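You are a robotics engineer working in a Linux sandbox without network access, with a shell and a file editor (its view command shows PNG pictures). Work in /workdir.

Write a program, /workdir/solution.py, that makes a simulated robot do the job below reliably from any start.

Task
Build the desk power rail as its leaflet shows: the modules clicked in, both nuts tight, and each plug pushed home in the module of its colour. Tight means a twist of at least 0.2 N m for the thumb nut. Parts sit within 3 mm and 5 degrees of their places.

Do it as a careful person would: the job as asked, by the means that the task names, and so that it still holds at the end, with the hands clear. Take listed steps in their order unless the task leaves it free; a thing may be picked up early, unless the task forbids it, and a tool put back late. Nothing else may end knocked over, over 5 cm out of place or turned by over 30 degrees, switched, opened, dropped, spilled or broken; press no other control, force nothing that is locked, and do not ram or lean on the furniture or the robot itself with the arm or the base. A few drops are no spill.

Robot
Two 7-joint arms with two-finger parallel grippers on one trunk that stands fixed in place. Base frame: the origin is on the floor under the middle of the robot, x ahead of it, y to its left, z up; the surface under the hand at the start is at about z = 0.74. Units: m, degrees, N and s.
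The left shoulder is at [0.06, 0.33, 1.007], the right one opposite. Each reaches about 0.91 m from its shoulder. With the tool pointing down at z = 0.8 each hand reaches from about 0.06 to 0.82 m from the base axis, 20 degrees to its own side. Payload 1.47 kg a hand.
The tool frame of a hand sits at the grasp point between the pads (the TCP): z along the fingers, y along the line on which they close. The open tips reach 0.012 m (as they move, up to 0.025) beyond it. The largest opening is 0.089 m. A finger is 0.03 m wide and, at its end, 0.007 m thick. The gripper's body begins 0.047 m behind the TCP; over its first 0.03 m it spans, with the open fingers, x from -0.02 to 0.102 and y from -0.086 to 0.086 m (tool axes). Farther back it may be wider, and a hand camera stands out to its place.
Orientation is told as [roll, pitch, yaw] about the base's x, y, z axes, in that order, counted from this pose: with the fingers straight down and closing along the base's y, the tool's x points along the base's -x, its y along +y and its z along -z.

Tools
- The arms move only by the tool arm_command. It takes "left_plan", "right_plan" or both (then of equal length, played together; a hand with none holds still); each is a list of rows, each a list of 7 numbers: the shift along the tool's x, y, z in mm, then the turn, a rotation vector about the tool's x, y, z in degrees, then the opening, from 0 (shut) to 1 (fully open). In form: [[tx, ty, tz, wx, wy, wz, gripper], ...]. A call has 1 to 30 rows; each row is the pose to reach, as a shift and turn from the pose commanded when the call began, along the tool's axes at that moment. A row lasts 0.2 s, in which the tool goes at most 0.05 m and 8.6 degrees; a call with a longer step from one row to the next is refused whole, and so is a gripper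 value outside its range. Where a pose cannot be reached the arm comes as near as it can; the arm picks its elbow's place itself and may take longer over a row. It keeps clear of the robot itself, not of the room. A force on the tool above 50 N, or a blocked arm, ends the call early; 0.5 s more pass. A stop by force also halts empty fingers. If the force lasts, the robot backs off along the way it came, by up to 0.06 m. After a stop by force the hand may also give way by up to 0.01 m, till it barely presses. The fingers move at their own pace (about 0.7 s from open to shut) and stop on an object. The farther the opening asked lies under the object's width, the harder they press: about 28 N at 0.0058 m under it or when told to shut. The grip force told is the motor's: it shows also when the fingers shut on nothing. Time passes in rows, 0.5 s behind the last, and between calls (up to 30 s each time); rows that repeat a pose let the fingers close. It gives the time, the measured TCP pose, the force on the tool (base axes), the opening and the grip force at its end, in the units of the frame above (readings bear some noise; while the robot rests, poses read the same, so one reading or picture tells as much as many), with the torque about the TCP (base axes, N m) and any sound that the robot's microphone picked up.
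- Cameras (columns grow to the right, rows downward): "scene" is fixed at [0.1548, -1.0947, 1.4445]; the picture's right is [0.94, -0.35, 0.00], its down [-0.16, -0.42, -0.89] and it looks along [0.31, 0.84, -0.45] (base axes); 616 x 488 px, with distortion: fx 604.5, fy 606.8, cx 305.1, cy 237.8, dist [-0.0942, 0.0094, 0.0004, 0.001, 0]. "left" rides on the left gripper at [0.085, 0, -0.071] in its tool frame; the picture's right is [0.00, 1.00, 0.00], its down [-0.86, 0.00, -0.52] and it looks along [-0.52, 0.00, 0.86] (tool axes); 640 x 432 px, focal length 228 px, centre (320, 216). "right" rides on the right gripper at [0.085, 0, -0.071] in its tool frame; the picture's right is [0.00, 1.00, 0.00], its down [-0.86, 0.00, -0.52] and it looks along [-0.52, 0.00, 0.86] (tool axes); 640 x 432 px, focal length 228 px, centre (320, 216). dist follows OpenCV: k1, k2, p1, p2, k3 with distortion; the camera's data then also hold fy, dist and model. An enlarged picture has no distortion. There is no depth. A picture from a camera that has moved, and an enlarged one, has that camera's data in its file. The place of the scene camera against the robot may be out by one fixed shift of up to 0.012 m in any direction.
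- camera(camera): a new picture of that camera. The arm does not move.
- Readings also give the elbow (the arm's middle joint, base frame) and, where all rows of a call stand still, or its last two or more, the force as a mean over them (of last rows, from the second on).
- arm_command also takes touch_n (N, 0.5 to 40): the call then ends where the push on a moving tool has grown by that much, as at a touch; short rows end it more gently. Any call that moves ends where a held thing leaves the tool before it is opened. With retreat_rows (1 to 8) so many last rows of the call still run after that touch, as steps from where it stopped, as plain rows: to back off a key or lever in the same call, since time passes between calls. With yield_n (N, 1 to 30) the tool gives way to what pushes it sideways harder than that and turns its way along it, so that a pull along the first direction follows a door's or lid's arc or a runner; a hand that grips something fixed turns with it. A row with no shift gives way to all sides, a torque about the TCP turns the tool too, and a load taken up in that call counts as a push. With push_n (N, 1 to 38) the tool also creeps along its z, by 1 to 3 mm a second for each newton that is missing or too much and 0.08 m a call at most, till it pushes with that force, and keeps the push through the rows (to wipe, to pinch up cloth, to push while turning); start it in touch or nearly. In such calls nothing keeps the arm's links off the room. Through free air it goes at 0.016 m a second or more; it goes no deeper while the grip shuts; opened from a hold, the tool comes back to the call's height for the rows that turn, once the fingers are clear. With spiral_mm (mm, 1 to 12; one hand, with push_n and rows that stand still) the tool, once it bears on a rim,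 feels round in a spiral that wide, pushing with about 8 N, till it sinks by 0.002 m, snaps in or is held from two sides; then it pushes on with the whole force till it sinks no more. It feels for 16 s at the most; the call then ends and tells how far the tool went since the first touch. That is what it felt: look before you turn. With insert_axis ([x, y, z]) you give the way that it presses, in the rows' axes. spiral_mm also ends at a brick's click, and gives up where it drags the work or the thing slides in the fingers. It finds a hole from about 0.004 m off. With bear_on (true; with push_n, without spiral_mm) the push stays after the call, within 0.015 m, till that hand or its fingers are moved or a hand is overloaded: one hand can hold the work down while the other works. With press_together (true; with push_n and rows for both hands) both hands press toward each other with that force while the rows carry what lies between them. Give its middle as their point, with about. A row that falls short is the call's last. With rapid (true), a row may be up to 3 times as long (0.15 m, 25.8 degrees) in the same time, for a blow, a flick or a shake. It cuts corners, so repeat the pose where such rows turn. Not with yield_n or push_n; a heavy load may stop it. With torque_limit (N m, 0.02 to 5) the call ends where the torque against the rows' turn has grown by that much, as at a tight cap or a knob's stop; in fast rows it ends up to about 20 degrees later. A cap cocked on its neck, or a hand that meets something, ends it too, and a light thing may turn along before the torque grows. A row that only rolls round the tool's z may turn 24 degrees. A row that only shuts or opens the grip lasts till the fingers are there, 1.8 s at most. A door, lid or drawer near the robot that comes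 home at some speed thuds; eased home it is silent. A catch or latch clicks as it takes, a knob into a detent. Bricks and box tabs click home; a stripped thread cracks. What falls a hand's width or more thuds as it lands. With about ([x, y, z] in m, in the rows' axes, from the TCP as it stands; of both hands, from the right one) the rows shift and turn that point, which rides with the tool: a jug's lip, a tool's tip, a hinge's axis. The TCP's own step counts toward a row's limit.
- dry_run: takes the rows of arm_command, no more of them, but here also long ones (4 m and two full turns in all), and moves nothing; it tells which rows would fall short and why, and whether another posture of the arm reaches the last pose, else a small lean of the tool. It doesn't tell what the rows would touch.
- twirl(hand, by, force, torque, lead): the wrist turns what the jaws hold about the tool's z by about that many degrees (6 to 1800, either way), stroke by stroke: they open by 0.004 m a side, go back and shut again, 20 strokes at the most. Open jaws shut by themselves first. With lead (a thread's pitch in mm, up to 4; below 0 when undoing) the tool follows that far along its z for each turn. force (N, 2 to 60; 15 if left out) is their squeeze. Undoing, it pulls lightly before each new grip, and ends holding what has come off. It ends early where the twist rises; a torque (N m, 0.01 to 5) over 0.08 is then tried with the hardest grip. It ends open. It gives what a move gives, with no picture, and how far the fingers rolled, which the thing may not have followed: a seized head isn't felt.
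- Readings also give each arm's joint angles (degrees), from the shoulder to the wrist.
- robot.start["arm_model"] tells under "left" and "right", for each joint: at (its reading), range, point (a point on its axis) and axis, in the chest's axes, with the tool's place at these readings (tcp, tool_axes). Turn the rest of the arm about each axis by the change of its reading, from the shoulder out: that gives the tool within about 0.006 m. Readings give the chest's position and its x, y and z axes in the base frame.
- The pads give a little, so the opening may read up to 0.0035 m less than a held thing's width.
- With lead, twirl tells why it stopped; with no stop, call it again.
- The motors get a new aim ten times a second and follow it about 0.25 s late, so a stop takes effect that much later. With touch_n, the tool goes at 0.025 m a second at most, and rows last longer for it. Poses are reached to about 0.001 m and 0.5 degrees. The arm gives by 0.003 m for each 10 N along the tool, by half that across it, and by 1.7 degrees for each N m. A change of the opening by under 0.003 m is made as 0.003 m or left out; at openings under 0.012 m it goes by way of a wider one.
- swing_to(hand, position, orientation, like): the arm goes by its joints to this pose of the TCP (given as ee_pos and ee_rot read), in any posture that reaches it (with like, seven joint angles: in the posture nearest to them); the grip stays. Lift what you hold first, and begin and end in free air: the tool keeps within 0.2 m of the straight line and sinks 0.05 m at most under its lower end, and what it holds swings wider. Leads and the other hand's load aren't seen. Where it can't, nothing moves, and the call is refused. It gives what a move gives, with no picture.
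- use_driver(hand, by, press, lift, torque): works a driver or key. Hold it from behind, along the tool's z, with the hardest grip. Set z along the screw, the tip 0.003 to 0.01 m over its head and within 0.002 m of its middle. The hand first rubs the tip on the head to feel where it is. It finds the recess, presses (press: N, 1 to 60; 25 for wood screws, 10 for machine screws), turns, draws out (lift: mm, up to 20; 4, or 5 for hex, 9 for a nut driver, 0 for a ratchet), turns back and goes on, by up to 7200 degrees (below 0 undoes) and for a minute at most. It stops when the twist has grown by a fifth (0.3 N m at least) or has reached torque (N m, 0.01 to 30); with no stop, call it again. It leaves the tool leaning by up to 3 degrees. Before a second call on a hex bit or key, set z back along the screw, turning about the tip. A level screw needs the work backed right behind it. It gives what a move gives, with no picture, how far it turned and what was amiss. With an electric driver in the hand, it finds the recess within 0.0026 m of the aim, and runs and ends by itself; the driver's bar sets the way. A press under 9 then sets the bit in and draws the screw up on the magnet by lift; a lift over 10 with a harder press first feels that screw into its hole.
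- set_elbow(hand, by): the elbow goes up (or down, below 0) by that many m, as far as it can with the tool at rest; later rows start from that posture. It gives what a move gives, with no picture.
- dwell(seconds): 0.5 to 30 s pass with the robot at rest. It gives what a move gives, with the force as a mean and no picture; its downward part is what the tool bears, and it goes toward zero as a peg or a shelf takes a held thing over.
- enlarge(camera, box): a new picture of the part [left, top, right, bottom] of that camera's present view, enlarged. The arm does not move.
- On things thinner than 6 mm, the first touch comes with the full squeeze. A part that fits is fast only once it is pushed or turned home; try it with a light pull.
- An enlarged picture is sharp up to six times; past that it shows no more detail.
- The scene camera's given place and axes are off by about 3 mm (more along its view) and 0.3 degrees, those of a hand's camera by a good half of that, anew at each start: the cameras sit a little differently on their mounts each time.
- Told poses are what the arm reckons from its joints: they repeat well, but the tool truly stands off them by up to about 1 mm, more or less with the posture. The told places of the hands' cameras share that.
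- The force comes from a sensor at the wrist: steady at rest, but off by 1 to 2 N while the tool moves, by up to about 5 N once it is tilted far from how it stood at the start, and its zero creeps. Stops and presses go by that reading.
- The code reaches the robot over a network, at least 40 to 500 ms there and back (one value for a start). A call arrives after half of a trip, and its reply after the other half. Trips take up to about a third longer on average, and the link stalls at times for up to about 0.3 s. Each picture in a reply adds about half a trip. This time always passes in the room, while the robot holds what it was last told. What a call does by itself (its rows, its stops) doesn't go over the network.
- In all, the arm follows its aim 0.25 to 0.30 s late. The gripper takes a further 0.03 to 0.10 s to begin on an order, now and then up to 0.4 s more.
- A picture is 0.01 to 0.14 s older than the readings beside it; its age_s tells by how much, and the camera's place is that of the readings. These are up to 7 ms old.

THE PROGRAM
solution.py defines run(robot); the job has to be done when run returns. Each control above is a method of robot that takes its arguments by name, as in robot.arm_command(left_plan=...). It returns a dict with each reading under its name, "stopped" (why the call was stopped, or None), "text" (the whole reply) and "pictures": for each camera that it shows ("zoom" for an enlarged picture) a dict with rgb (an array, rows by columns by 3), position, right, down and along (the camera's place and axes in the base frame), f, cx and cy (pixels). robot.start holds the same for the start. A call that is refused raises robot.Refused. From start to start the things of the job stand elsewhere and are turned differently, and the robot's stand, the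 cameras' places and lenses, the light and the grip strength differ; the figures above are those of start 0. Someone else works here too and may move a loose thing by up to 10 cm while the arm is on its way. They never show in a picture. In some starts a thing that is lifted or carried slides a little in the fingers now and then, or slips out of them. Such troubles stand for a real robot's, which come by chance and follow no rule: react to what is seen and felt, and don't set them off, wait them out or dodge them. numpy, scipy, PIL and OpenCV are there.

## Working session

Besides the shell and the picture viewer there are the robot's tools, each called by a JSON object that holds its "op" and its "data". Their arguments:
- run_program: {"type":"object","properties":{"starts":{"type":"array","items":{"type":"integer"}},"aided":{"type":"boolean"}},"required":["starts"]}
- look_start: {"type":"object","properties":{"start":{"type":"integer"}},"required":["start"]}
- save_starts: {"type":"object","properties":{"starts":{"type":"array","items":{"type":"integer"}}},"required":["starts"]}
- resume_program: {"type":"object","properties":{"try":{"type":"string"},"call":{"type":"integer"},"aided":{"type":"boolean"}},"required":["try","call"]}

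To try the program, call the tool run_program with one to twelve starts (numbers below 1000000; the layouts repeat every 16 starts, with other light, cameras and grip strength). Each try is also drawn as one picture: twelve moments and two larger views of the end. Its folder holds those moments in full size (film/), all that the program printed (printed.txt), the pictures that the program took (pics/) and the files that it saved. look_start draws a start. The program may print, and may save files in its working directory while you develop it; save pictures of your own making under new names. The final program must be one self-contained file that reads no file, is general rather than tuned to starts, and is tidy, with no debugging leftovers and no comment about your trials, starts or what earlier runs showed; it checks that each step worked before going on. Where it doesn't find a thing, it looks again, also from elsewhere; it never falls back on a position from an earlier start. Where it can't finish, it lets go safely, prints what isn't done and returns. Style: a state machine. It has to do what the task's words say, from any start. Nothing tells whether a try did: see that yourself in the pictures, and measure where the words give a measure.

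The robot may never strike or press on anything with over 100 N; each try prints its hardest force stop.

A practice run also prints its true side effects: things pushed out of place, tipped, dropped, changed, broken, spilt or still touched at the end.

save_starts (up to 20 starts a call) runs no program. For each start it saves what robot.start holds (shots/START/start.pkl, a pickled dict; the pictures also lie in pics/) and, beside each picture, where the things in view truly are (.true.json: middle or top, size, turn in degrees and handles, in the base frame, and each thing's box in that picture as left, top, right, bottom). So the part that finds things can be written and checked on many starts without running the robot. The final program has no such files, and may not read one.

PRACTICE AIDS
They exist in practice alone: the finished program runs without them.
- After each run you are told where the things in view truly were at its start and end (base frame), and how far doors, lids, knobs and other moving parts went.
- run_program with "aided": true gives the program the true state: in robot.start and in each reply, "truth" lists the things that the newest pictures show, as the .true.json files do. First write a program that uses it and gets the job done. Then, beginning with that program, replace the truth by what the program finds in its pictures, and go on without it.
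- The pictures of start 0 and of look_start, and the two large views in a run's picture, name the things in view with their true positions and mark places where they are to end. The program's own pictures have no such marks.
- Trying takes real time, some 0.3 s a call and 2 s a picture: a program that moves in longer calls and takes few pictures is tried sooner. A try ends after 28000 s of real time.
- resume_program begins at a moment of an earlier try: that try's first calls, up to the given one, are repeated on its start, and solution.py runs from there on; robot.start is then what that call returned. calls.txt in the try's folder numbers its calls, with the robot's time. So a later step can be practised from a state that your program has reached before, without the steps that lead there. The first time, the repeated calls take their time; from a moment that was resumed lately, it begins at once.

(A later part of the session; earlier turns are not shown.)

```bash
cd /workdir && cat src/j_job.py | head -480
```

```text
# ------------------------------------------------------------ the state machine

SETBACKS_PER_PART, MOVES_PER_PART, TRIES_PER_MOVE = 10, 14, 4
SQUEEZE, NUT_TORQUE, FIRM_PUSHES = 8 * MM, 0.3, (22, 28, 33, 38, 38)
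SNAPPING = ("module", "plug")


class State(enum.Enum):
    PREPARE = "park the arms and calibrate the hand cameras"
    FIND_RAIL = "find the rail"
    SURVEY = "look over the bench for the loose parts"
    CHOOSE = "take up the leaflet's next step"
    LOCATE = "look closely at the part"
    PLAN = "choose a grasp and where the part goes"
    PICK = "take the part"
    SET_DOWN = "set the part on the table for a better grasp"
    ALIGN = "line the part up over its seat"
    INSERT = "put the part in"
    PRESS = "press the part home with the finger tips"
    TIGHTEN = "screw a nut tight"
    VERIFY = "see that the part sits in its place"
    RECOVER = "free the hand after a setback"
    FINISH = "clear the hands and report"
    DONE = "done"


class Job:
    """Builds the rail; each state is the method of its name and returns the next state."""

    def __init__(self, robot):
        self.link, self.bench = Link(robot), Bench()
        self.arms = [Arm(self.link, side) for side in HANDS]
        self.planner = Planner(self.bench, self.arms)
        self.arm, self.part, self.move = self.arms[0], None, None
        self.bench_changed = False
        self.setbacks = self.moves = self.tries = self.presses = 0
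        self.bias, self.seat, self.trouble = 0.0, None, None

    def run(self, state=State.PREPARE):
        while state is not State.DONE:
            try:
                state = getattr(self, state.name.lower())()
            except Setback as setback:
                self.trouble = f"could not {state.value}: {setback}"
                self.setbacks += 1
                self.planner.whim = min(0.3 * (self.setbacks - 1), 1.2)
                state = State.RECOVER if self.setbacks < SETBACKS_PER_PART + 4 else State.FINISH

    # Helpers of the states

    def travel(self, arm, goal, gap=None):
        """Bring an arm's tool to a pose, with the other arm parked, and there have this opening."""
        if arm is not self.arm:
            self.travel(self.arm, self.arm.home)
            self.arm = arm
        if gap is not None:
            arm.opening = min(arm.opening, gap)
        load = self.move if arm.holding else None
        rows = None if arm.awry and not load else self.planner.route(arm, goal, load)
        if rows is None:
            arm.withdraw(max(0.96 - arm.aim[2, 3], 0.01) * Z)
            arm.withdraw(min(0.5 - arm.aim[0, 3], -0.01) * X)
            arm.swing(arm.home)
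            rows = self.planner.route(arm, goal, load)
        if rows is None:
            raise Setback("there is no way to the pose")
        arm.arrive(rows)
        if gap is not None:
            arm.set_opening(gap)

    def jitter(self):
        """A level shift that makes a second look differ from the first."""
        return 0.06 * (self.planner.vary(3) - self.planner.whim / 2) * [1, 1, 0]

    def look_from(self, arm, eye, yaw):
        """Bring an arm's camera as near to a place as it reaches, with the hand turned about this way."""
        eye, tools, costs = eye + self.jitter(), [], []
        inward = unit((arm.chain.shoulder - eye) * [1, 1, 0])
        for extra, back in itertools.product((0, 15, -15, 30, -30), (0, 0.04, 0.08, 0.12)):
            R = hand_down(yaw + extra, 15)
            tools.append(pose(eye + back * inward - R @ arm.mount[:3, 3], R))
            costs.append(abs(extra) / 25 + 12 * back)
        self.travel(arm, tools[np.argmin(self.planner.strain(arm, np.array(tools), 0) + costs)], FULL_GAP)

    def look_at(self, places):
        """Two close pictures of each place."""
        pictures = []
        for place in places:
            arm, tools = self.planner.viewpoints(place)
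            for tool in tools:
                self.travel(arm, tool, FULL_GAP)
                pictures.append(arm.close_up(place, 0.16))
        return pictures

    def look_at_part(self, part, T):
        ends = (-0.16, 0.16) if part.kind == "fascia" else (0,)
        return self.look_at([apply(T, part.shape.middle + end * X) for end in ends])

    def gripping(self):
        return abs(self.arm.gap - self.move.width) < 4 * MM

    def see_load(self, also=None):
        """Measure anew how the part sits in the fingers, in a picture that may also show a place."""
        arm, part = self.arm, self.move.part
        middle = apply(arm.tool @ inverse(self.move.hold), part.shape.middle)
        if part.kind == "fascia":
            picture = arm.picture()
        else:
            picture = arm.close_up(middle if also is None else 0.6 * middle + 0.4 * also, 0.06 + 1.6 * part.shape.radius)
        if not self.gripping():
            raise Dropped("the part slipped from the fingers")
        score, T = held_pose(part, self.move.hold, picture)
        if score > 0.2:
            self.move = self.move._replace(hold=inverse(T) @ picture.tool)
        return score > 0.2, picture

    def let_go(self):
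        """Open the fingers a little and draw them off the part."""
        arm = self.arm
        arm.holding, self.move.part.delivered = False, self.move.final
        arm.set_opening(self.move.width + (8 if self.move.final else 12) * MM)
        arm.withdraw(HOVER * way_out(arm.aim))

    def height_over_seat(self):
        return ((self.arm.tool @ inverse(self.move.hold))[2, 3] - self.seat[2, 3]) / MM

    def inside(self, height):
        """Whether the part has found its way in, at this height (mm) over its seat."""
        return height + self.part.shape.bounds[0, 2] / MM < FITTINGS[self.part.kind].inside

    def snapped(self):
        """Whether the part has been heard to snap in since it was taken up."""
        self.part.fast |= self.link.snapped and self.part.kind in SNAPPING
        return self.part.fast

    def sink(self):
        """Lower the part until it bears on something; tells whether it has found its way in."""
        for _ in range(3):
            self.arm.feel(-(self.height_over_seat() + 1.5) * MM * Z, 5)
            if self.inside(self.height_over_seat()):
                return True
            self.arm.push(8)
            if self.arm.force[2] > 6:
                break
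        return self.inside(self.height_over_seat())

    def back_out(self, bias):
        """Lift the part off its seat, to be lined up anew and this much (mm) farther along the rail."""
        self.arm.unload()
        self.tries, self.bias = self.tries + 1, self.bias + bias
        if self.tries >= TRIES_PER_MOVE:
            raise Setback(f"the {self.part.name} does not go in")
        if self.part.kind == "plug" and not self.part.sure_of_way:
            self.move = self.move._replace(hold=HALF_TURN @ self.move.hold)
        rise = FITTINGS[self.part.kind].entry + 16 - self.height_over_seat()
        self.arm.play(self.arm.path(shifted(self.arm.aim, rise * MM * Z), step=8 * MM))
        return State.ALIGN

    def screw_down(self, nut, degrees):
        """Turn a nut that sits on its stud until it is tight; tells whether it is."""
        tips = np.append(nut.pose[:2, 3], self.bench.seat(nut)[2, 3] + 9 * MM)
        arm, tool = self.planner.upright(tips, 37 * MM, range(0, 360, 45), self.arm)
        self.travel(arm, shifted(tool, 25 * MM * Z), 37 * MM)
        if arm.feel(-25 * MM * Z, 6):
            raise Setback("the fingers met something beside the nut")
        for _ in range(6):
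            tight = arm.twirl(degrees, lead=1.0, torque=NUT_TORQUE)
            level = pose(tool[:3, 3], align(arm.aim[:3, 2], -Z) @ arm.aim[:3, :3])
            arm.set_opening(37 * MM)
            arm.line(shifted(level, HOVER * Z if tight else 0))
            if tight:
                return True
        raise Setback("the nut does not come tight")

    # The states

    def prepare(self):
        for arm in self.arms:
            arm.swing(arm.home)
        for arm in self.arms:
            for x, y in ((0.32, 0.10), (0.30, 0.25), (0.34, 0.0)):
                self.travel(arm, pose([x, arm.sign * y, 0.86], hand_down(180, 10)), FULL_GAP)
                if arm.calibrate():
                    break
        return State.FIND_RAIL

    def find_rail(self):
        for x, y in ((0.55, 0), (0.55, -0.15), (0.55, 0.15), (0.48, 0)):
            self.look_from(self.arms[y <= 0], np.array([x, y, 1.15]), 180)
            score, rail = find_rail(self.arm.picture())
            if score > 0.25:
                self.bench.rail = rail
                pictures = self.look_at(apply(rail, [[0.13, 0, 0.01], [-0.13, 0, 0.01]]))
                rail, score = fit(NESTED_RAIL, rail, pictures, WIDE + WIDE[2:] + FINE, (20, 20, 10, 0.05, 0.05, 5))
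                self.bench.rail = rail if score > 0.3 else None
                if score > 0.3:
                    return State.SURVEY
        raise Setback("the rail is not to be seen")

    def survey(self):
        bench, pictures = self.bench, []
        for arm in sorted(self.arms, key=lambda arm: arm is not self.arm):
            views = []
            for out in (0.07, 0.21, 0.35, 0.48):
                eye = np.array([0.59, bench.rail[1, 3] + arm.sign * out, 1.1])
                self.look_from(arm, eye, -90 * arm.sign)
                views.append(arm.picture((320, 135), 1.6))
            if not arm.balance.any():
                arm.balance[:] = bench.white_balance(views)
            pictures += views
        for part in bench.parts:
            if part.delivered:
                continue
            if part.kind == "fascia":
                near = bench.rail @ pose([0, 0.1, 0]) if part.pose is None else part.pose
                score, T = bench.find_fascia(pictures, near)
                part.pose = T if score > 0.2 else None
            elif part.pose is not None and not bench.still_there(part, pictures):
                part.forget()
            if part.kind == "plug" and part.pose is None:
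                part.pose = bench.in_holder(part, pictures)
        bench.find_missing(pictures)
        self.bench_changed = False
        return State.CHOOSE

    def choose(self):
        waiting = [part for part in self.bench.parts if not part.placed]
        if not waiting:
            return State.FINISH
        part = waiting[0]
        if part is not self.part:
            self.part, self.planner.whim, self.link.snapped = part, 0.0, False
            self.setbacks = self.moves = self.presses = 0
        if part.delivered:
            return State.VERIFY
        twins = [twin for twin in waiting if twin.looks == part.looks and twin.pose is not None]
        if not twins:
            self.bench_changed = True
            raise Setback(f"the {part.name} is not to be seen")
        if part.pose is None or not self.moves:
            twin = min(twins, key=lambda twin: (twin.middle - self.bench.rail[:3, 3]) @ self.bench.rail[:3, 0])
            part.pose, twin.pose, part.last_seen, twin.last_seen = twin.pose, part.pose, twin.last_seen, part.last_seen
        return State.LOCATE

    def locate(self):
        bench, part = self.bench, self.part
        pictures, place = self.look_at_part(part, part.pose), part.middle
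        if part.kind == "fascia":
            T, score = fit(FASCIA, part.pose, pictures, WIDE + FINE, screens=bench.screens(place, part, span=0.3))
            seen, rail = bench.sight_rail(bench.rail[:3, 3], pictures, [(FASCIA, T)], reach=0.25)
            T = bench.rail @ inverse(rail) @ T if seen > 0.25 else T
        else:
            T = bench.in_holder(part, pictures) if part.kind == "plug" else None
            part.sure_of_way = T is not None
            score, T = (1.0, T) if T is not None else bench.examine(part, place, pictures)
        if score < 0.27:
            bench.decoys.append((part.looks, place))
            part.forget()
            self.bench_changed = True
            raise Setback(f"the {part.name} is not where it was seen")
        if part.label:
            labelled = right_way_round(part, T, pictures)
            part.sure_of_way, T = labelled is not None, T if labelled is None else labelled
        elif part.kind == "plug":
            T = min(T, T @ HALF_TURN, key=lambda way: apart(way, part.pose)[1])
        part.pose = tidy(part, T)
        for other in self.neighbours(part):
            score, T = bench.examine(other, other.middle, pictures, reach=8 * MM, good=0.4)
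            if score > 0.4:
                other.pose = tidy(other, T)
        return State.PLAN

    def neighbours(self, part):
        """The loose parts that lie close enough to get in the fingers' way, the nearest first."""
        loose = [other for other in self.bench.parts if other is not part and other.pose is not None
                 and not other.placed and other.kind not in ("plug", "fascia")]
        ranked = sorted(((np.linalg.norm(other.middle - part.middle), other) for other in loose), key=first)
        return [other for distance, other in ranked if distance < 75 * MM]

    def plan(self):
        self.moves += 1
        if self.moves > MOVES_PER_PART:
            self.trouble = f"the {self.part.name} could not be brought to its place"
            return State.FINISH
        self.move = self.planner.next_move(self.part, self.part.sure_of_way or not self.part.label)
        for other in self.neighbours(self.part):
            self.move = self.move or self.planner.next_move(other, False)
        if self.move is None:
            raise Setback(f"there is no room to grasp the {self.part.name}")
        return State.PICK

    def pick(self):
        part, arm, hold, width, opening = self.move[:5]
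        grasp = part.pose @ hold
        self.travel(arm, shifted(grasp, HOVER * way_out(grasp)), opening)
        picture = arm.picture() if part.kind == "fascia" else arm.close_up(part.middle, 0.11)
        score, T = pose_under_hand(part, picture, self.bench.screens(part.middle, part, span=part.shape.radius + 0.06))
        if score < 0.2 or apart(T, part.pose)[0] > 5 * MM:
            raise Setback(f"the {part.name} has moved")
        part.pose, grasp = T, T @ hold
        arm.line(shifted(grasp, 25 * MM * way_out(grasp)))
        if arm.feel(grasp[:3, 3] - arm.aim[:3, 3], 5) and apart(arm.tool, grasp)[0] > 2.5 * MM:
            self.bench_changed = self.setbacks > 0
            raise Setback("the fingers met something")
        self.move = self.move._replace(hold=pose((inverse(T) @ arm.tool)[:3, 3], hold[:3, :3]))
        arm.set_opening(width - SQUEEZE)
        if not self.gripping():
            arm.set_opening(max(opening, arm.gap + 6 * MM))
            raise Setback(f"the fingers missed the {part.name}")
        arm.holding, self.tries, self.bias = True, 0, 0.4 * (part.kind == "module")
        self.move = self.move._replace(hold=centred(self.move.hold, hold))
        arm.play(arm.path(shifted(arm.aim, 22 * MM * Z), step=8 * MM))
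        return State.ALIGN if self.move.final else State.SET_DOWN

    def set_down(self):
        arm, part = self.arm, self.move.part
        self.travel(arm, shifted(self.move.goal @ self.move.hold, 25 * MM * Z))
        self.see_load()
        drop = part.shape.lowest(arm.tool @ inverse(self.move.hold)) - part.shape.lowest(self.move.goal)
        arm.feel(-(drop + 6 * MM) * Z, 3)
        if not self.gripping():
            raise Dropped("the part slipped from the fingers")
        part.pose = lying_flat(part.shape, arm.tool @ inverse(self.move.hold), [part.shape.lowest(self.move.goal)])
        self.let_go()
        return State.SURVEY if self.bench_changed else State.CHOOSE

    def align(self):
        arm, part, bench = self.arm, self.part, self.bench
        fitting, goal = FITTINGS[part.kind], self.move.goal
        self.travel(arm, shifted(goal @ self.move.hold, (fitting.entry + 16) * MM * Z))
        for height in (fitting.entry + 4, fitting.entry):
            seen, picture = self.see_load(goal[:3, 3])
            load = picture.tool @ inverse(self.move.hold)
            score, rail = bench.sight_rail(goal[:3, 3], [picture], [(part.shape, load)], 0.01 if part.kind == "fascia" else 2.0)
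            if not seen or score < 0.15:
                raise Setback("the part or its seat is not to be made out")
            seat = rail @ inverse(bench.rail) @ goal
            if part.kind == "nut":
                seat = pose(seat[:3, 3], align(load[:3, 2], Z) @ load[:3, :3])
            tool = shifted(seat, self.bias * MM * rail[:3, 0]) @ self.move.hold
            if bench.room(part).clearance(hand_boxes(self.move.width), [bench.rail @ inverse(rail) @ tool])[0] < -0.5 * MM:
                raise Setback("the part has shifted too far in the fingers")
            arm.line(shifted(tool, height * MM * Z))
        self.seat = seat
        return State.INSERT

    def insert(self):
        arm, part, hold = self.arm, self.part, self.move.hold
        spirals = [] if part.kind == "module" else [2.5, 5]
        while not self.sink():
            if not spirals:
                return self.back_out(1.0 * (part.kind == "module"))
            arm.spiral(spirals.pop(0))
            arm.play(arm.path(pose((arm.tool @ inverse(hold))[:3, 3], self.seat[:3, :3]) @ hold))
        if part.kind in SNAPPING:
            arm.push(8)
            arm.push(15)
            floor = 2.5 if part.kind == "module" else -2.0
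            aground = self.height_over_seat() < floor
            for force in FIRM_PUSHES:
                arm.push(force)
                if self.snapped() or self.height_over_seat() < floor:
                    break
            if part.kind == "module" and not part.fast and (aground or self.height_over_seat() > 6):
                return self.back_out(-1.2 * aground)
        arm.unload()
        part.pose = arm.tool @ inverse(hold)
        self.let_go()
        return State.TIGHTEN if part.kind == "nut" else State.VERIFY

    def press(self):
        part = self.part
        self.presses += 1
        wide = part.kind == "module" and part.shape.bounds[1, 0] > 20 * MM
        top = apply(part.pose, [0, 0, part.shape.boxes[:2 if part.kind == "module" else 1, 1, 2].max()])
        arm, tool = self.planner.upright(top, 28 * MM * wide, (90, -90), self.arm)
        self.travel(arm, shifted(tool, 15 * MM * Z), 28 * MM * wide)
        if arm.feel(-19 * MM * Z):
            for force in (10, *FIRM_PUSHES):
                arm.push(force)
                if self.snapped() and force > 25:
                    break
            arm.unload()
        arm.withdraw(HOVER * Z)
        return State.VERIFY

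    def tighten(self):
        self.presses += 1
        self.part.fast = self.screw_down(self.part, 1800)
        for nut in self.bench.parts:
            if nut.kind == "nut" and nut.placed:
                self.screw_down(nut, 180)
        return State.VERIFY

    def verify(self):
        bench, part = self.bench, self.part
        offset = bench.offset_from_seat(part, self.look_at_part(part, bench.seat(part)))
        seat, fast, pressed_twice = bench.seat(part), self.snapped(), self.presses > 1
        straight = offset is not None and np.linalg.norm(offset[:2, 3]) < 2.8 * MM and angle(offset[:3, 2], Z) < 4.5
        height = offset[2, 3] / MM if straight else np.inf
        home = height < FITTINGS[part.kind].home
        if fast:
            part.placed = home or offset is None or pressed_twice
        elif part.kind in SNAPPING:
            part.placed = pressed_twice and height < 0.8
        else:
            part.placed = home and part.kind != "nut"
        if part.placed:
            part.pose = pose([*part.pose[:2, 3], seat[2, 3]], seat[:3, :3]) if part.kind == "nut" else seat
            return State.SURVEY if self.bench_changed else State.CHOOSE
        part.pose = seat if offset is None else seat @ offset
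        if part.kind == "nut" and (fast or self.inside(height)):
            return State.TIGHTEN
        if part.kind in SNAPPING and (fast or self.inside(height) and not pressed_twice):
            return State.PRESS
        part.delivered, self.presses = False, 0
        if offset is None and part.kind != "fascia":
            part.forget()
        return State.SURVEY if offset is None else State.LOCATE

    def recover(self):
        arm, move = self.arm, self.move
        arm.aim = pose(arm.tool[:3, 3], arm.aim[:3, :3]) if apart(arm.tool, arm.aim)[1] < 2 else arm.tool
        if arm.holding and not self.gripping():
            part = move.part
            part.pose, arm.holding, self.bench_changed = arm.tool @ inverse(move.hold), False, True
            part.delivered = move.final and np.linalg.norm((part.pose - move.goal)[:2, 3]) < 10 * MM
            if not part.delivered and part.kind != "fascia":
                part.forget()
        elif arm.holding and move.final and self.snapped():
            self.let_go()
        elif arm.holding:
            arm.withdraw(30 * MM * Z)
            self.see_load()
            move = self.planner.put_away(self.move) if self.setbacks < SETBACKS_PER_PART + 2 else None
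            if move is None:
                return State.FINISH
            self.move = move
            return State.SET_DOWN
        if arm.aim[2, 3] < 0.95:
            arm.withdraw(HOVER * way_out(arm.aim))
        if self.setbacks >= SETBACKS_PER_PART:
            return State.FINISH
        if self.bench.rail is None:
            return State.PREPARE
        return State.SURVEY if self.part is None or self.bench_changed and not self.part.delivered else State.CHOOSE

    def finish(self):
        try:
            if self.arm.holding:
                self.arm.feel(-0.2 * Z)
                self.let_go()
            self.travel(self.arm, self.arm.home)
        except Setback as setback:
            print(f"The hand could not be parked: {setback}")
        missing = [part.name for part in self.bench.parts if not part.placed]
        print(f"Not done ({self.trouble}): {', '.join(missing)}." if missing else "The power rail is built.")
        return State.DONE


def centred(hold, planned):
    """A hold after the closing fingers have brought the part to their middle."""
    closing = planned[:3, 1]
    return shifted(hold, closing * (closing @ (planned - hold)[:3, 3]))


def run(robot):
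    Job(robot).run()
```

```bash
cd /workdir && cat src/f_kit.py src/i_plan.py
```

```text
# ------------------------------------------------------ the kit and its bench
# Sizes are in mm. The rail's frame lies on the board under the rail's middle, with x
# leading away from the mains end and y toward the leaflet. A part's frame lies under
# its middle and has the rail's axes once the part is in its place.

RAIL_GUESS = pose([0.55, 0, 0.758], turn(Z, -90))
TABLE, FLOOR, WALL_TOP, STUD_X, STUD_TOP = -18.0, 5.0, 16.0, 181.0, 43.0
MODULE_HEIGHT, BLOCK_HEIGHT, PLATE, HOLDER_TOP, HOLDER_Y = 28.0, 22.0, 3.0, 20.0, 180.0
RIDGES = (-161, -115, -69, -23, 23, 46, 69, 92, 115, 138, 161)

RAIL = Shape(
    boxes=[box(400, (s * 23, s * 26)[::s], (0, 13.4)) for s in (-1, 1)]
    + [box(400, (s * 24.5, s * 26)[::s], (0, 15.8)) for s in (-1, 1)],
    drums=[box((s * STUD_X - 3, s * STUD_X + 3), 6, (FLOOR, STUD_TOP - 1)) for s in (-1, 1)],
    marks=[crosswise([x + s * 1.77 for x in RIDGES for s in (-1, 1)], 21, FLOOR),
           *(lengthwise(196, y, z) for y, z in ((23, FLOOR), (23, 13.4), (24.5, 15.8), (26, 15.8))),
           *(ring(s * STUD_X, 0, STUD_TOP, 4, 12) for s in (-1, 1))],
    bare=True)

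NESTED_RAIL = Shape(
    boxes=[*RAIL.boxes, *(box(420, (s * 26.4, s * 37)[::s], (0, 7.4)) for s in (-1, 1)),
           *(box((s * 200.7, s * 210.2)[::s], 74, (0, 7.4)) for s in (-1, 1))],
    drums=RAIL.drums,
    marks=[RAIL.marks, crosswise([-210.2, -200.7, 200.7, 210.2], 22, 7.4), lengthwise(196, 37, 7.4)],
    bare=True)

FASCIA = Shape(
    boxes=[box(400, (s * 20.4, s * 26)[::s], (8, 11)) for s in (-1, 1)]
    + [box(400, (s * 23, s * 26)[::s], (0, 8)) for s in (-1, 1)]
    + [box((s * 162, s * 200)[::s], 52, (8, 11)) for s in (-1, 1)],
    marks=[lengthwise(198, 26, 11), lengthwise(198, 26, 0), lengthwise(160, 20.4, 11),
           crosswise([-200, 200], 24, 11, 1.5 * MM), crosswise([-162, 162], 19, 11, 1.5 * MM),
           *(ring(s * STUD_X, 0, 11, 8) for s in (-1, 1))],
    bare=True)

BLOCK = Shape([box(33.5, 44.5, (2.2, BLOCK_HEIGHT)), box(30, 41, (0, 2.2))], marks=[ring(0, 0, z, 7.6) for z in (0, BLOCK_HEIGHT)])
NUT = Shape(drums=[box(25.2, 25.2, (5, 15)), box(14, 14, (0, 5))], marks=[ring(0, 0, z, 6.5) for z in (0, 15)])


def module(width, marks=(), extra=()):
    return Shape([box(width - 0.8, 44.8, (0.1, 21.6)), box(width, 39.3, (9.3, MODULE_HEIGHT)), *extra], marks=marks)


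def port(x, y):
    return module(22.2, [frame(x, y, MODULE_HEIGHT)])


def plug(x, y, height, rounding, pin):
    return Shape([box(x, y, (0, height)), pin], rounding=rounding * MM)


SOCKET = module(44.9, [ring(0, 0, MODULE_HEIGHT, 34.6, 40), *(ring(0, y, MODULE_HEIGHT, 5.4, 10) for y in (-9.5, 9.5))])
SWITCH = module(44.9, extra=[box(15.4, 25.4, (MODULE_HEIGHT, 31.6))])
CHARGER = Shape([box(24, 35.9, (0, 34.1))], [box(4, (y - 2, y + 2), (-16, 0)) for y in (-9.5, 9.5)], rounding=3.3 * MM)

# Each colour's line from glare to shade, as log ratios of red to green and green to blue against a neutral grey.
COLOURS = {"red": ((0.5, 0), (1.2, 0.1), (1.5, 0.5)), "orange": ((0.47, 0.34), (0.59, 0.7), (0.71, 1.5), (0.7, 2.4)),
           "yellow": ((0.12, 0.55), (0.18, 0.9), (0.2, 2.4)), "gold": ((-0.01, 0.25), (0.06, 0.55), (0.31, 1.15), (0.33, 2.4)),
           "green": ((-0.28, 0.27), (-1.2, 0.95)), "blue": ((-0.12, -0.34), (-0.3, -0.52), (-1.1, -0.8)),
           "purple": ((0.19, -0.32), (0.3, -0.55), (0.8, -0.9))}
WOOD_LIKE = ("orange", "yellow", "gold")


class Part:
    """One loose thing of the kit: what it is, where it belongs and where it was last seen."""

    def __init__(self, name, kind, colour, shape, x, z, label=None, stand=None):
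        self.name, self.kind, self.colour, self.shape = name, kind, colour, shape
        self.seat = pose(np.array([x, 0, z]) * MM)
        self.label, self.stand, self.looks = label, stand, (shape, colour)
        self.pose = self.last_seen = None
        self.sure_of_way = self.delivered = self.fast = self.placed = False

    @property
    def middle(self):
        return apply(self.pose, self.shape.middle)

    def forget(self):
        if self.pose is not None:
            self.last_seen, self.pose = self.middle, None


def leaflet_parts():
    """The parts in the order of the leaflet's steps."""
    top = FLOOR + MODULE_HEIGHT
    plate = FLOOR + BLOCK_HEIGHT + PLATE
    return [
        Part("switch module", "module", "black", SWITCH, -138, FLOOR),
        Part("first white socket module", "module", "white", SOCKET, -92, FLOOR),
        Part("second white socket module", "module", "white", SOCKET, -46, FLOOR),
        Part("red socket module", "module", "red", SOCKET, 0, FLOOR, label="middle"),
        Part("blank module", "module", "white", module(22.2), 34.5, FLOOR),
        Part("usb module", "module", "orange", port(5.8, 13.3), 57.5, FLOOR, label="end"),
        Part("phone module", "module", "yellow", port(7.8, 10.4), 80.5, FLOOR, label="end"),
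        Part("network module", "module", "blue", port(9.2, 12.9), 103.5, FLOOR, label="end"),
        Part("audio module", "module", "green", module(22.2, [ring(0, 0, MODULE_HEIGHT, 4, 10)]), 126.5, FLOOR, label="end"),
        Part("video module", "module", "purple", port(5.8, 15.3), 149.5, FLOOR, label="end"),
        Part("first end block", "block", "grey", BLOCK, -STUD_X, FLOOR),
        Part("second end block", "block", "grey", BLOCK, STUD_X, FLOOR),
        Part("fascia", "fascia", "grey", FASCIA, 0, plate - 11),
        Part("first thumb nut", "nut", "gold", NUT, -STUD_X, plate),
        Part("second thumb nut", "nut", "gold", NUT, STUD_X, plate),
        Part("red charger", "plug", "red", CHARGER, 0, top, stand=-300),
        Part("usb stick", "plug", "orange", plug(8.9, 17.6, 27.3, 2.5, box(4.5, 12, (-10, 0))), 57.5, top, stand=-240),
        Part("network tester", "plug", "blue", plug(13.3, 15.4, 29.1, 1.9, box(8, 11.6, (-12, 0))), 103.5, top, stand=-185),
        Part("video stick", "plug", "purple", plug(11.5, 25.5, 40.6, 2.7, box(4.5, 14, (-8.5, 0))), 149.5, top, stand=-130),
    ]


BOARD = Shape([box((-386, 390), (-76, 243), (-60, 0))], bare=True)
HOLDER = Shape([box((-325, -110), (155, 205), (0, HOLDER_TOP))])
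CHANNEL = Shape([*NESTED_RAIL.boxes, box(400, 46, (0, FLOOR))], RAIL.drums, bare=True)
CLOTH = Shape([box((-800, -412), (-140, 235), (-60, TABLE + 4))], bare=True)
FURNITURE = Shape([box((-800, 540), (-335, 258), (-80, TABLE)), box((560, 900), (-230, 300), (-80, 130))], bare=True)
LEAFLET = Shape([box(1400, (0, 420), (-40, 0))], bare=True)
LEAFLET_FOOT = pose(np.array([0, 256, TABLE]) * MM, turn(X, 60))
SEARCH_AREA = box((-560, 545), (-320, 256), 2000)


def tip_depth(gap):
    """How far the finger tips reach beyond the TCP at this opening."""
    return np.sqrt(0.055 ** 2 - (0.035465 - (FULL_GAP - gap) / 2) ** 2) - 0.030039


def finger_boxes(gap, opening=None):
    """Pad, finger and two links on each side, over all gaps from `gap` up to `opening`."""
    opening = gap if opening is None else opening
    inner, outer, tip, back = gap / MM / 2, opening / MM / 2, tip_depth(gap) / MM - 1, tip_depth(opening) / MM - 1
    sizes = [(32.6, 0, 6.5, -38, 0), (17, 6, 12, -42, -7.5), (26, 0, 30, -70, -42), (26, 30, 48, -90, -53)]
    return np.array([box(x, (s * (inner + y0), s * (outer + y1))[::s], (back + z0, tip + z1))
                     for x, y0, y1, z0, z1 in sizes for s in (-1, 1)])


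HAND_BOXES = np.array([box((-23, 29), 104, (-85, -47)), box(76, 104, (-160, -85)), box((-58, -30), 38, (-124, -82)),
                       box((73, 109), 50, (-102, -66)), box((30, 85), 30, (-130, -90)), box(100, 100, (-280, -160))])


def finger_shape(gap):
    return Shape([*finger_boxes(gap), box((-23, 29), 104, (-70, -47))], bare=True)


FINGER_TIPS = Shape([box(1, 1, (-60, -59))], bare=True, marks=[
    stroke(np.array(a) * [MM, s * MM, MM], np.array(b) * [MM, s * MM, MM], spacing * MM) for s in (-1, 1)
    for a, b, spacing in (((16.3, 50.8, -2), (16.3, 50.8, 8), 0.5), ((15.3, 47.2, 10.6), (15.3, 49.8, 10.6), 0.15),
                          ((-11, 44.4, 11), (11, 44.4, 11), 1.0), ((-15, 44.4, -8), (-15, 44.4, 7), 0.8))])


# ------------------------------------------------------ planning grasps and moves

PAD_WIDTH, HOVER = 32.6 * MM, 45 * MM
LEAN_RANGE, DROP_ANGLE = (-35, 64), 15

# For each kind of part: the axes along which the fingers may close as it goes in, how far the hand may
# lean then, and the heights (mm) above its seat at which it is lined up, under which its lowest point has
# found the way in, and under which it is home.
Fitting = collections.namedtuple("Fitting", "axes lean entry inside home")
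FITTINGS = {"module": Fitting("y", 16, 32, 10.5, 1.8), "block": Fitting("xy", 21, 42, 6, 5),
            "fascia": Fitting("y", 11, 29, 2.2, 2.2), "nut": Fitting("xy", 26, 17, 8.5, 1.8),
            "plug": Fitting("xy", 61, 21, -1.5, 2.2)}

# `hold` is the tool's pose in the part's frame, `goal` the pose that the part is to be given.
Move = collections.namedtuple("Move", "part arm hold width opening goal final")


def hand_boxes(gap, opening=None):
    return np.concatenate([finger_boxes(gap, opening), HAND_BOXES])


def tilts(poses):
    return np.degrees(np.arccos(np.clip(-poses[..., 2, 2], -1, 1)))


def raised(poses, height):
    return np.array([shifted(T, height * way_out(T)) for T in poses])


@functools.cache
def holds(shape):
    """For each line along which the fingers can close: its name, the width, tool poses and their costs."""
    if shape is NUT:
        lines = [("x", turn(Z, yaw), 25.2 * MM, box(0, 1, (5, 15))) for yaw in range(0, 180, 30)]
    elif shape is FASCIA:
        lines = [("y", turn(Z, 90), 52 * MM, box(0, 50, (0, 11)))]
    else:
        size = shape.bounds[1] - shape.bounds[0]
        lines = []
        for axis, name in enumerate("xy" if shape.rounding or shape is SWITCH else "xyz"):
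            wide = np.array([b for b in shape.boxes if axis == 2 or b[1, axis] - b[0, axis] > size[axis] - 1.5 * MM])
            face = np.array([wide[:, 0].min(axis=0), wide[:, 1].max(axis=0)])
            lines.append((name, np.roll(np.eye(3), -axis, axis=1), size[axis], np.roll(face, -axis, axis=1)))
    groups = []
    for name, axes, width, face in lines:
        centre, size = axes @ face.mean(axis=0), face[1] - face[0]
        points = np.array(list(itertools.product([0], *[np.linspace(-0.47, 0.47, 14)] * 2))) * size @ axes.T
        shifts = np.array(list(itertools.product(np.arange(-10.5, 11, 1.75), [0], np.arange(-14, 12, 1.5)))) * MM
        poses, costs = [], []
        for side, spin in itertools.product((1, -1), range(0, 360, 5)):
            closing, approach = side * axes[:, 0], turn(axes[:, 0], spin) @ -axes[:, 2]
            R = np.column_stack([np.cross(closing, approach), closing, approach])
            local = points @ R - shifts[:, None]
            cover = ((np.abs(local[..., 0]) < PAD_WIDTH / 2) & (local[..., 2] < 0)).mean(axis=1)
            keep = cover > (0.32 if shape is NUT else 0.2)
            poses += [pose(centre + R @ (shift - tip_depth(width) * Z), R) for shift in shifts[keep]]
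            costs += list(1.5 * np.maximum(0.7 - cover[keep], 0) + np.abs(shifts[keep] / MM) @ [0.02, 0, 0.004])
        groups.append((name, width, np.array(poses), np.array(costs)))
    return groups


def best_of_each_turn(poses, costs):
    """Indices of the cheapest pose for each rotation, the cheapest first."""
    order = np.argsort(costs)
    keys = np.round(poses[order, :3, :3].reshape(len(order), 9), 3) + 0.0
    return order[np.sort(np.unique(keys, axis=0, return_index=True)[1])]


def tightness(gaps):
    """The cost of passing close to things; infinite where the hand would touch."""
    return np.where(gaps > 1.2 * MM, 0.8 * (1 - np.minimum(gaps / (4.5 * MM), 1)), np.inf)


class Planner:
    """Chooses grasps, resting places, viewpoints and routes that are clear and in reach."""

    def __init__(self, bench, arms):
        self.bench, self.arms = bench, arms
        self.chance, self.whim = np.random.default_rng(0), 0.0

    def vary(self, count):
        """Noise on costs, so that a retry is not the same try again."""
        return self.whim * self.chance.random(count)

    @staticmethod
    def strain(arm, poses, height=HOVER):
        """The cost of an arm's posture at these poses and above them; infinite out of reach."""
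        slack = arm.chain.solve(np.concatenate([poses, raised(poses, height)]))[1].reshape(2, -1).min(axis=0)
        return np.where(slack > 5, np.maximum(30 - slack, 0) / 30, np.inf)

    def grasps(self, part, margin):
        """The clear grasps of a part where it lies, in groups as `holds` gives them."""
        room = self.bench.room(part)
        for name, width, poses, costs in holds(part.shape):
            tools = part.pose @ poses
            tips = tools[:, 2, 3] + tip_depth(width) * tools[:, 2, 2] - np.abs(tools[:, 2, 0]) * (PAD_WIDTH / 2 - 2 * MM)
            keep = (tilts(tools) < 62) & (np.abs(tools[:, 2, 1]) < 0.62) & (tips > part.shape.lowest(part.pose))
            if keep.any():
                tools = tools[keep]
                cost = costs[keep] + tightness(room.clearance(hand_boxes(width, width + margin), tools, 5 * MM))
                cost += 0.012 * tilts(tools) + np.abs(tools[:, 2, 1]) + self.vary(len(cost))
                if np.isfinite(cost).any():
                    yield name, width, poses[keep][np.isfinite(cost)], cost[np.isfinite(cost)]

    def seats(self, part):
        """The poses in which a part counts as being in its place."""
        step = 30 if part.kind == "nut" else 360 if part.label or part.kind == "plug" else 180
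        return [self.bench.seat(part) @ pose(R=turn(Z, yaw)) for yaw in range(0, 360, step)]

    def direct(self, part, grasps, margin):
        """The best move that takes a part straight to its seat, or None."""
        fitting, room, options = FITTINGS[part.kind], self.bench.room(part), []
        for (name, width, poses, costs), seat in itertools.product(grasps, self.seats(part)):
            keep = tilts(seat @ poses) < fitting.lean
            if name in fitting.axes and keep.any():
                tools = seat @ poses[keep]
                cost = costs[keep] + tightness(room.clearance(hand_boxes(width, width + 8 * MM), tools, 5 * MM))
                cost += 0.05 * tilts(tools) - 0.15 * tools[:, :3, 0] @ seat[:3, 0] * (part.kind == "module")
                options += [(cost[i], poses[keep][i], width, seat) for i in best_of_each_turn(tools, cost) if np.isfinite(cost[i])]
        options = sorted(options, key=first)[:150]
        if not options:
            return None
        costs, poses, widths, seats = map(np.array, zip(*options))
        totals = np.array([costs + self.strain(arm, part.pose @ poses) + 1.5 * self.strain(arm, seats @ poses)
                           + 0.3 * (arm.sign * part.pose[1, 3] < 0) for arm in self.arms])
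        a, i = np.unravel_index(totals.argmin(), totals.shape)
        if np.isfinite(totals[a, i]):
            return Move(part, self.arms[a], poses[i], widths[i], widths[i] + margin, seats[i], True)

    @staticmethod
    def set_downs(part, width, poses):
        """For each face that these grasps can bring down: the hand's leans and their costs."""
        closing = poses[0, :3, 1]
        across = Z if abs(closing[2]) < 0.5 else X
        hand = np.vstack([corners(b) for b in hand_boxes(width)])
        for up in (turn(closing, spin) @ across for spin in (0, 90, 180, 270)):
            rise = abs(up[2]) if part.kind == "block" else up[2]
            if part.kind == "plug" and abs(rise) > 0.5 or part.kind == "fascia" and rise < 0.5:
                continue
            wanted = np.degrees(np.arctan2(poses[:, :3, 0] @ up, -poses[:, :3, 2] @ up))
            for slant in (0, 0.5 * DROP_ANGLE, DROP_ANGLE):
                leans = wanted - slant * np.sign(wanted)
                tool_up = np.column_stack([np.sin(np.radians(leans)), 0 * leans, -np.cos(np.radians(leans))])
                part_up = np.einsum("njk,nk->nj", poses[:, :3, :3], tool_up)
                gaps = (tool_up @ hand.T).min(axis=1) + (poses[:, :3, 3] * part_up).sum(axis=1) \
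                    - (part_up @ part.shape.hull.T).min(axis=1)
                costs = 10 * (1 - rise) + 0.5 * abs(up[1]) + 0.012 * np.abs(leans) + 0.025 * slant + tightness(gaps)
                yield leans, np.where((leans > LEAN_RANGE[0]) & (leans < LEAN_RANGE[1]), costs, np.inf)

    def resting_place(self, part, arm, hold, width, lean, start):
        """A free pose on the table for the part in this hold, where an arm that reaches its seat can take it."""
        bench, seat = self.bench, self.bench.seat(part)
        room, level = bench.room(part), bench.rail[2, 3] + TABLE * MM
        spots = apply(bench.rail, np.array(list(itertools.product(range(-300, 301, 50), (-145, -205), [TABLE]))) * MM)
        others = Room(bench.known(part) + [(BOARD, bench.rail)])
        spots = spots[others.distances(spots).min(axis=1) > 55 * MM + (part.shape.radius if part.kind == "fascia" else 0) / 8]
        above = np.array([pose(p + 0.03 * Z, hand_down(180)) for p in (seat[:3, 3] + 0.03 * Z, *spots)])
        strains = np.array([self.strain(other, above) for other in self.arms])
        onward = (strains[:, :1] + strains[:, 1:]).min(axis=0) + 2 * np.linalg.norm(spots - seat[:3, 3], axis=1)
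        goals = np.array([part.shape.resting(hand_down(yaw, lean) @ hold[:3, :3].T, spot, level)
                          for spot in spots for yaw in range(0, 360, 30)]).reshape(-1, 4, 4)
        tools = goals @ hold
        costs = np.repeat(onward, 12) + 2 * np.linalg.norm(tools[:, :3, 3] - start[:3, 3], axis=1) + self.vary(len(tools))
        costs += 0.1 * (1 - tools[:, :3, 1] @ start[:3, 1]) + np.where(others.clearance(part.shape.solids, goals) > 12 * MM, 0, np.inf)
        costs += 3 * tightness(others.clearance(hand_boxes(width, width + 12 * MM), tools) / 3)
        costs += np.where(room.clearance(HAND_BOXES, tools) > 4 * MM, 0, np.inf)
        keep = np.isfinite(costs)
        if keep.any():
            costs = costs[keep] + 1.5 * self.strain(arm, tools[keep])
            if np.isfinite(costs.min()):
                return goals[keep][costs.argmin()]

    def transfer(self, part, grasps, margin):
        """The best move that sets a part down on the table, as nearly upright as can be, or None."""
        options = []
        for _, width, poses, costs in grasps:
            for leans, extra in self.set_downs(part, width, poses):
                options += [(costs[i] + extra[i], poses[i], width, leans[i])
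                            for i in best_of_each_turn(poses, costs + extra) if np.isfinite(extra[i])]
        if not options:
            return None
        costs, poses, widths, leans = map(np.array, zip(*sorted(options, key=first)[:600]))
        totals = np.array([costs + self.strain(arm, part.pose @ poses) + 0.3 * (arm.sign * part.pose[1, 3] < 0) for arm in self.arms])
        for a, i in list(zip(*np.unravel_index(np.argsort(totals, axis=None), totals.shape)))[:8]:
            if np.isfinite(totals[a, i]):
                goal = self.resting_place(part, self.arms[a], poses[i], widths[i], leans[i], part.pose @ poses[i])
                if goal is not None:
                    return Move(part, self.arms[a], poses[i], widths[i], widths[i] + margin, goal, False)

    def next_move(self, part, may_seat=True):
        """A move that brings the part to its seat or nearer to being seated, or None."""
        for margin in (14 * MM, 7 * MM):
            grasps = list(self.grasps(part, margin))
            move = may_seat and self.direct(part, grasps, margin) or self.transfer(part, grasps, margin)
            if move:
                return move

    def put_away(self, move):
        """A place on the table for a part that is already in the hand, or None."""
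        part, start = move.part, move.arm.tool
        ways = [(costs[0], leans[0]) for leans, costs in self.set_downs(part, move.width, move.hold[None])]
        for cost, lean in sorted(ways)[:3]:
            goal = self.resting_place(part, move.arm, move.hold, move.width, lean if np.isfinite(cost) else 0, start)
            if goal is not None:
                return move._replace(goal=goal, final=False)

    def viewpoints(self, place, height=0.2, baseline=0.16):
        """An arm and two poses of its tool from which the camera sees the place."""
        options = []
        jitter = 0.08 * (self.vary(3) - self.whim / 2)
        for yaw, lean, back in itertools.product((180, 135, -135, 90, -90), (15, 30, 45), (0, 0.05, 0.1, 0.15)):
            R = hand_down(yaw, lean)
            eyes = place + jitter + np.array([[-back, side * baseline / 2, height] for side in (-1, 1)])
            local = (place - eyes) @ R @ NOMINAL_MOUNT[:3, :3]
            if (np.abs(local[:, :2] / local[:, 2:] - [0, -0.3]) < [0.8, 0.36]).all():
                options.append((abs(yaw % 360 - 180) / 90 + lean / 45 + 8 * back, [pose(eye - R @ NOMINAL_MOUNT[:3, 3], R) for eye in eyes]))
        costs, pairs = map(np.array, zip(*options))
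        tools = pairs.reshape(-1, 4, 4)
        blocked = np.where(self.bench.room().clearance(hand_boxes(FULL_GAP), tools) > 14 * MM, 0, np.inf)
        totals = np.array([costs + (self.strain(arm, tools, 0) + blocked).reshape(-1, 2).sum(axis=1)
                           + 0.3 * (arm.sign * place[1] < 0) for arm in self.arms])
        a, i = np.unravel_index(totals.argmin(), totals.shape)
        if not np.isfinite(totals[a, i]):
            raise Setback("no view of the place is in reach")
        return self.arms[a], sorted(pairs[i], key=lambda T: apart(T, self.arms[a].aim)[0])

    def upright(self, tips, gap, yaws, present):
        """An arm, the present one if it can, and a pose of its tool with the finger tips straight down at a place."""
        tools = np.array([pose(tips + tip_depth(gap) * Z, hand_down(heading(self.bench.rail) + yaw)) for yaw in yaws])
        costs = tightness(self.bench.room().clearance(hand_boxes(gap), raised(tools, 3 * MM), 5 * MM))
        costs += [apart(T, present.aim)[1] / 500 for T in tools]
        totals = np.array([costs + self.strain(arm, tools) + 0.5 * (arm is not present) for arm in self.arms])
        a, i = np.unravel_index(totals.argmin(), totals.shape)
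        if not np.isfinite(totals[a, i]):
            raise Setback("there is no room for the fingers")
        return self.arms[a], tools[i]

    def route(self, arm, goal, load=None):
        """Rows that go up, across and down to the goal, no higher than it takes to be clear."""
        room = self.bench.room(*([load.part] if load else [])) if self.bench.rail is not None else None
        start, step, best = arm.aim, 25 * MM if load else ROW_SHIFT, (-np.inf, None)
        for lift in np.array([0, 12, 25, 40, 60, 85, 120, 160]) * MM:
            top = min(start[2, 3], goal[2, 3]) + lift
            up, over = (shifted(T, max(top - T[2, 3], 0) * Z) for T in (start, goal))
            for wind in (0, -1, 1):
                across = np.array([up, *arm.path(over, up, 15 * MM, wind)])
                if room and (room.clearance(hand_boxes(*sorted([arm.gap, arm.opening])), across).min() < 12 * MM or
                             load and room.clearance(load.part.shape.solids, across @ inverse(load.hold)).min() < 12 * MM):
                    continue
                rows = [T for a, b, w in ((start, up, 0), (up, over, wind), (over, goal, 0))
                        if w or apart(a, b)[0] > 0.5 * MM or apart(a, b)[1] > 0.3 for T in arm.path(b, a, step, w)] or [goal]
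                slack = arm.follows(rows)
                best = max(best, (slack, rows), key=first)
                if slack > 4:
                    return rows
        if best[0] > -20:
            return best[1]
```

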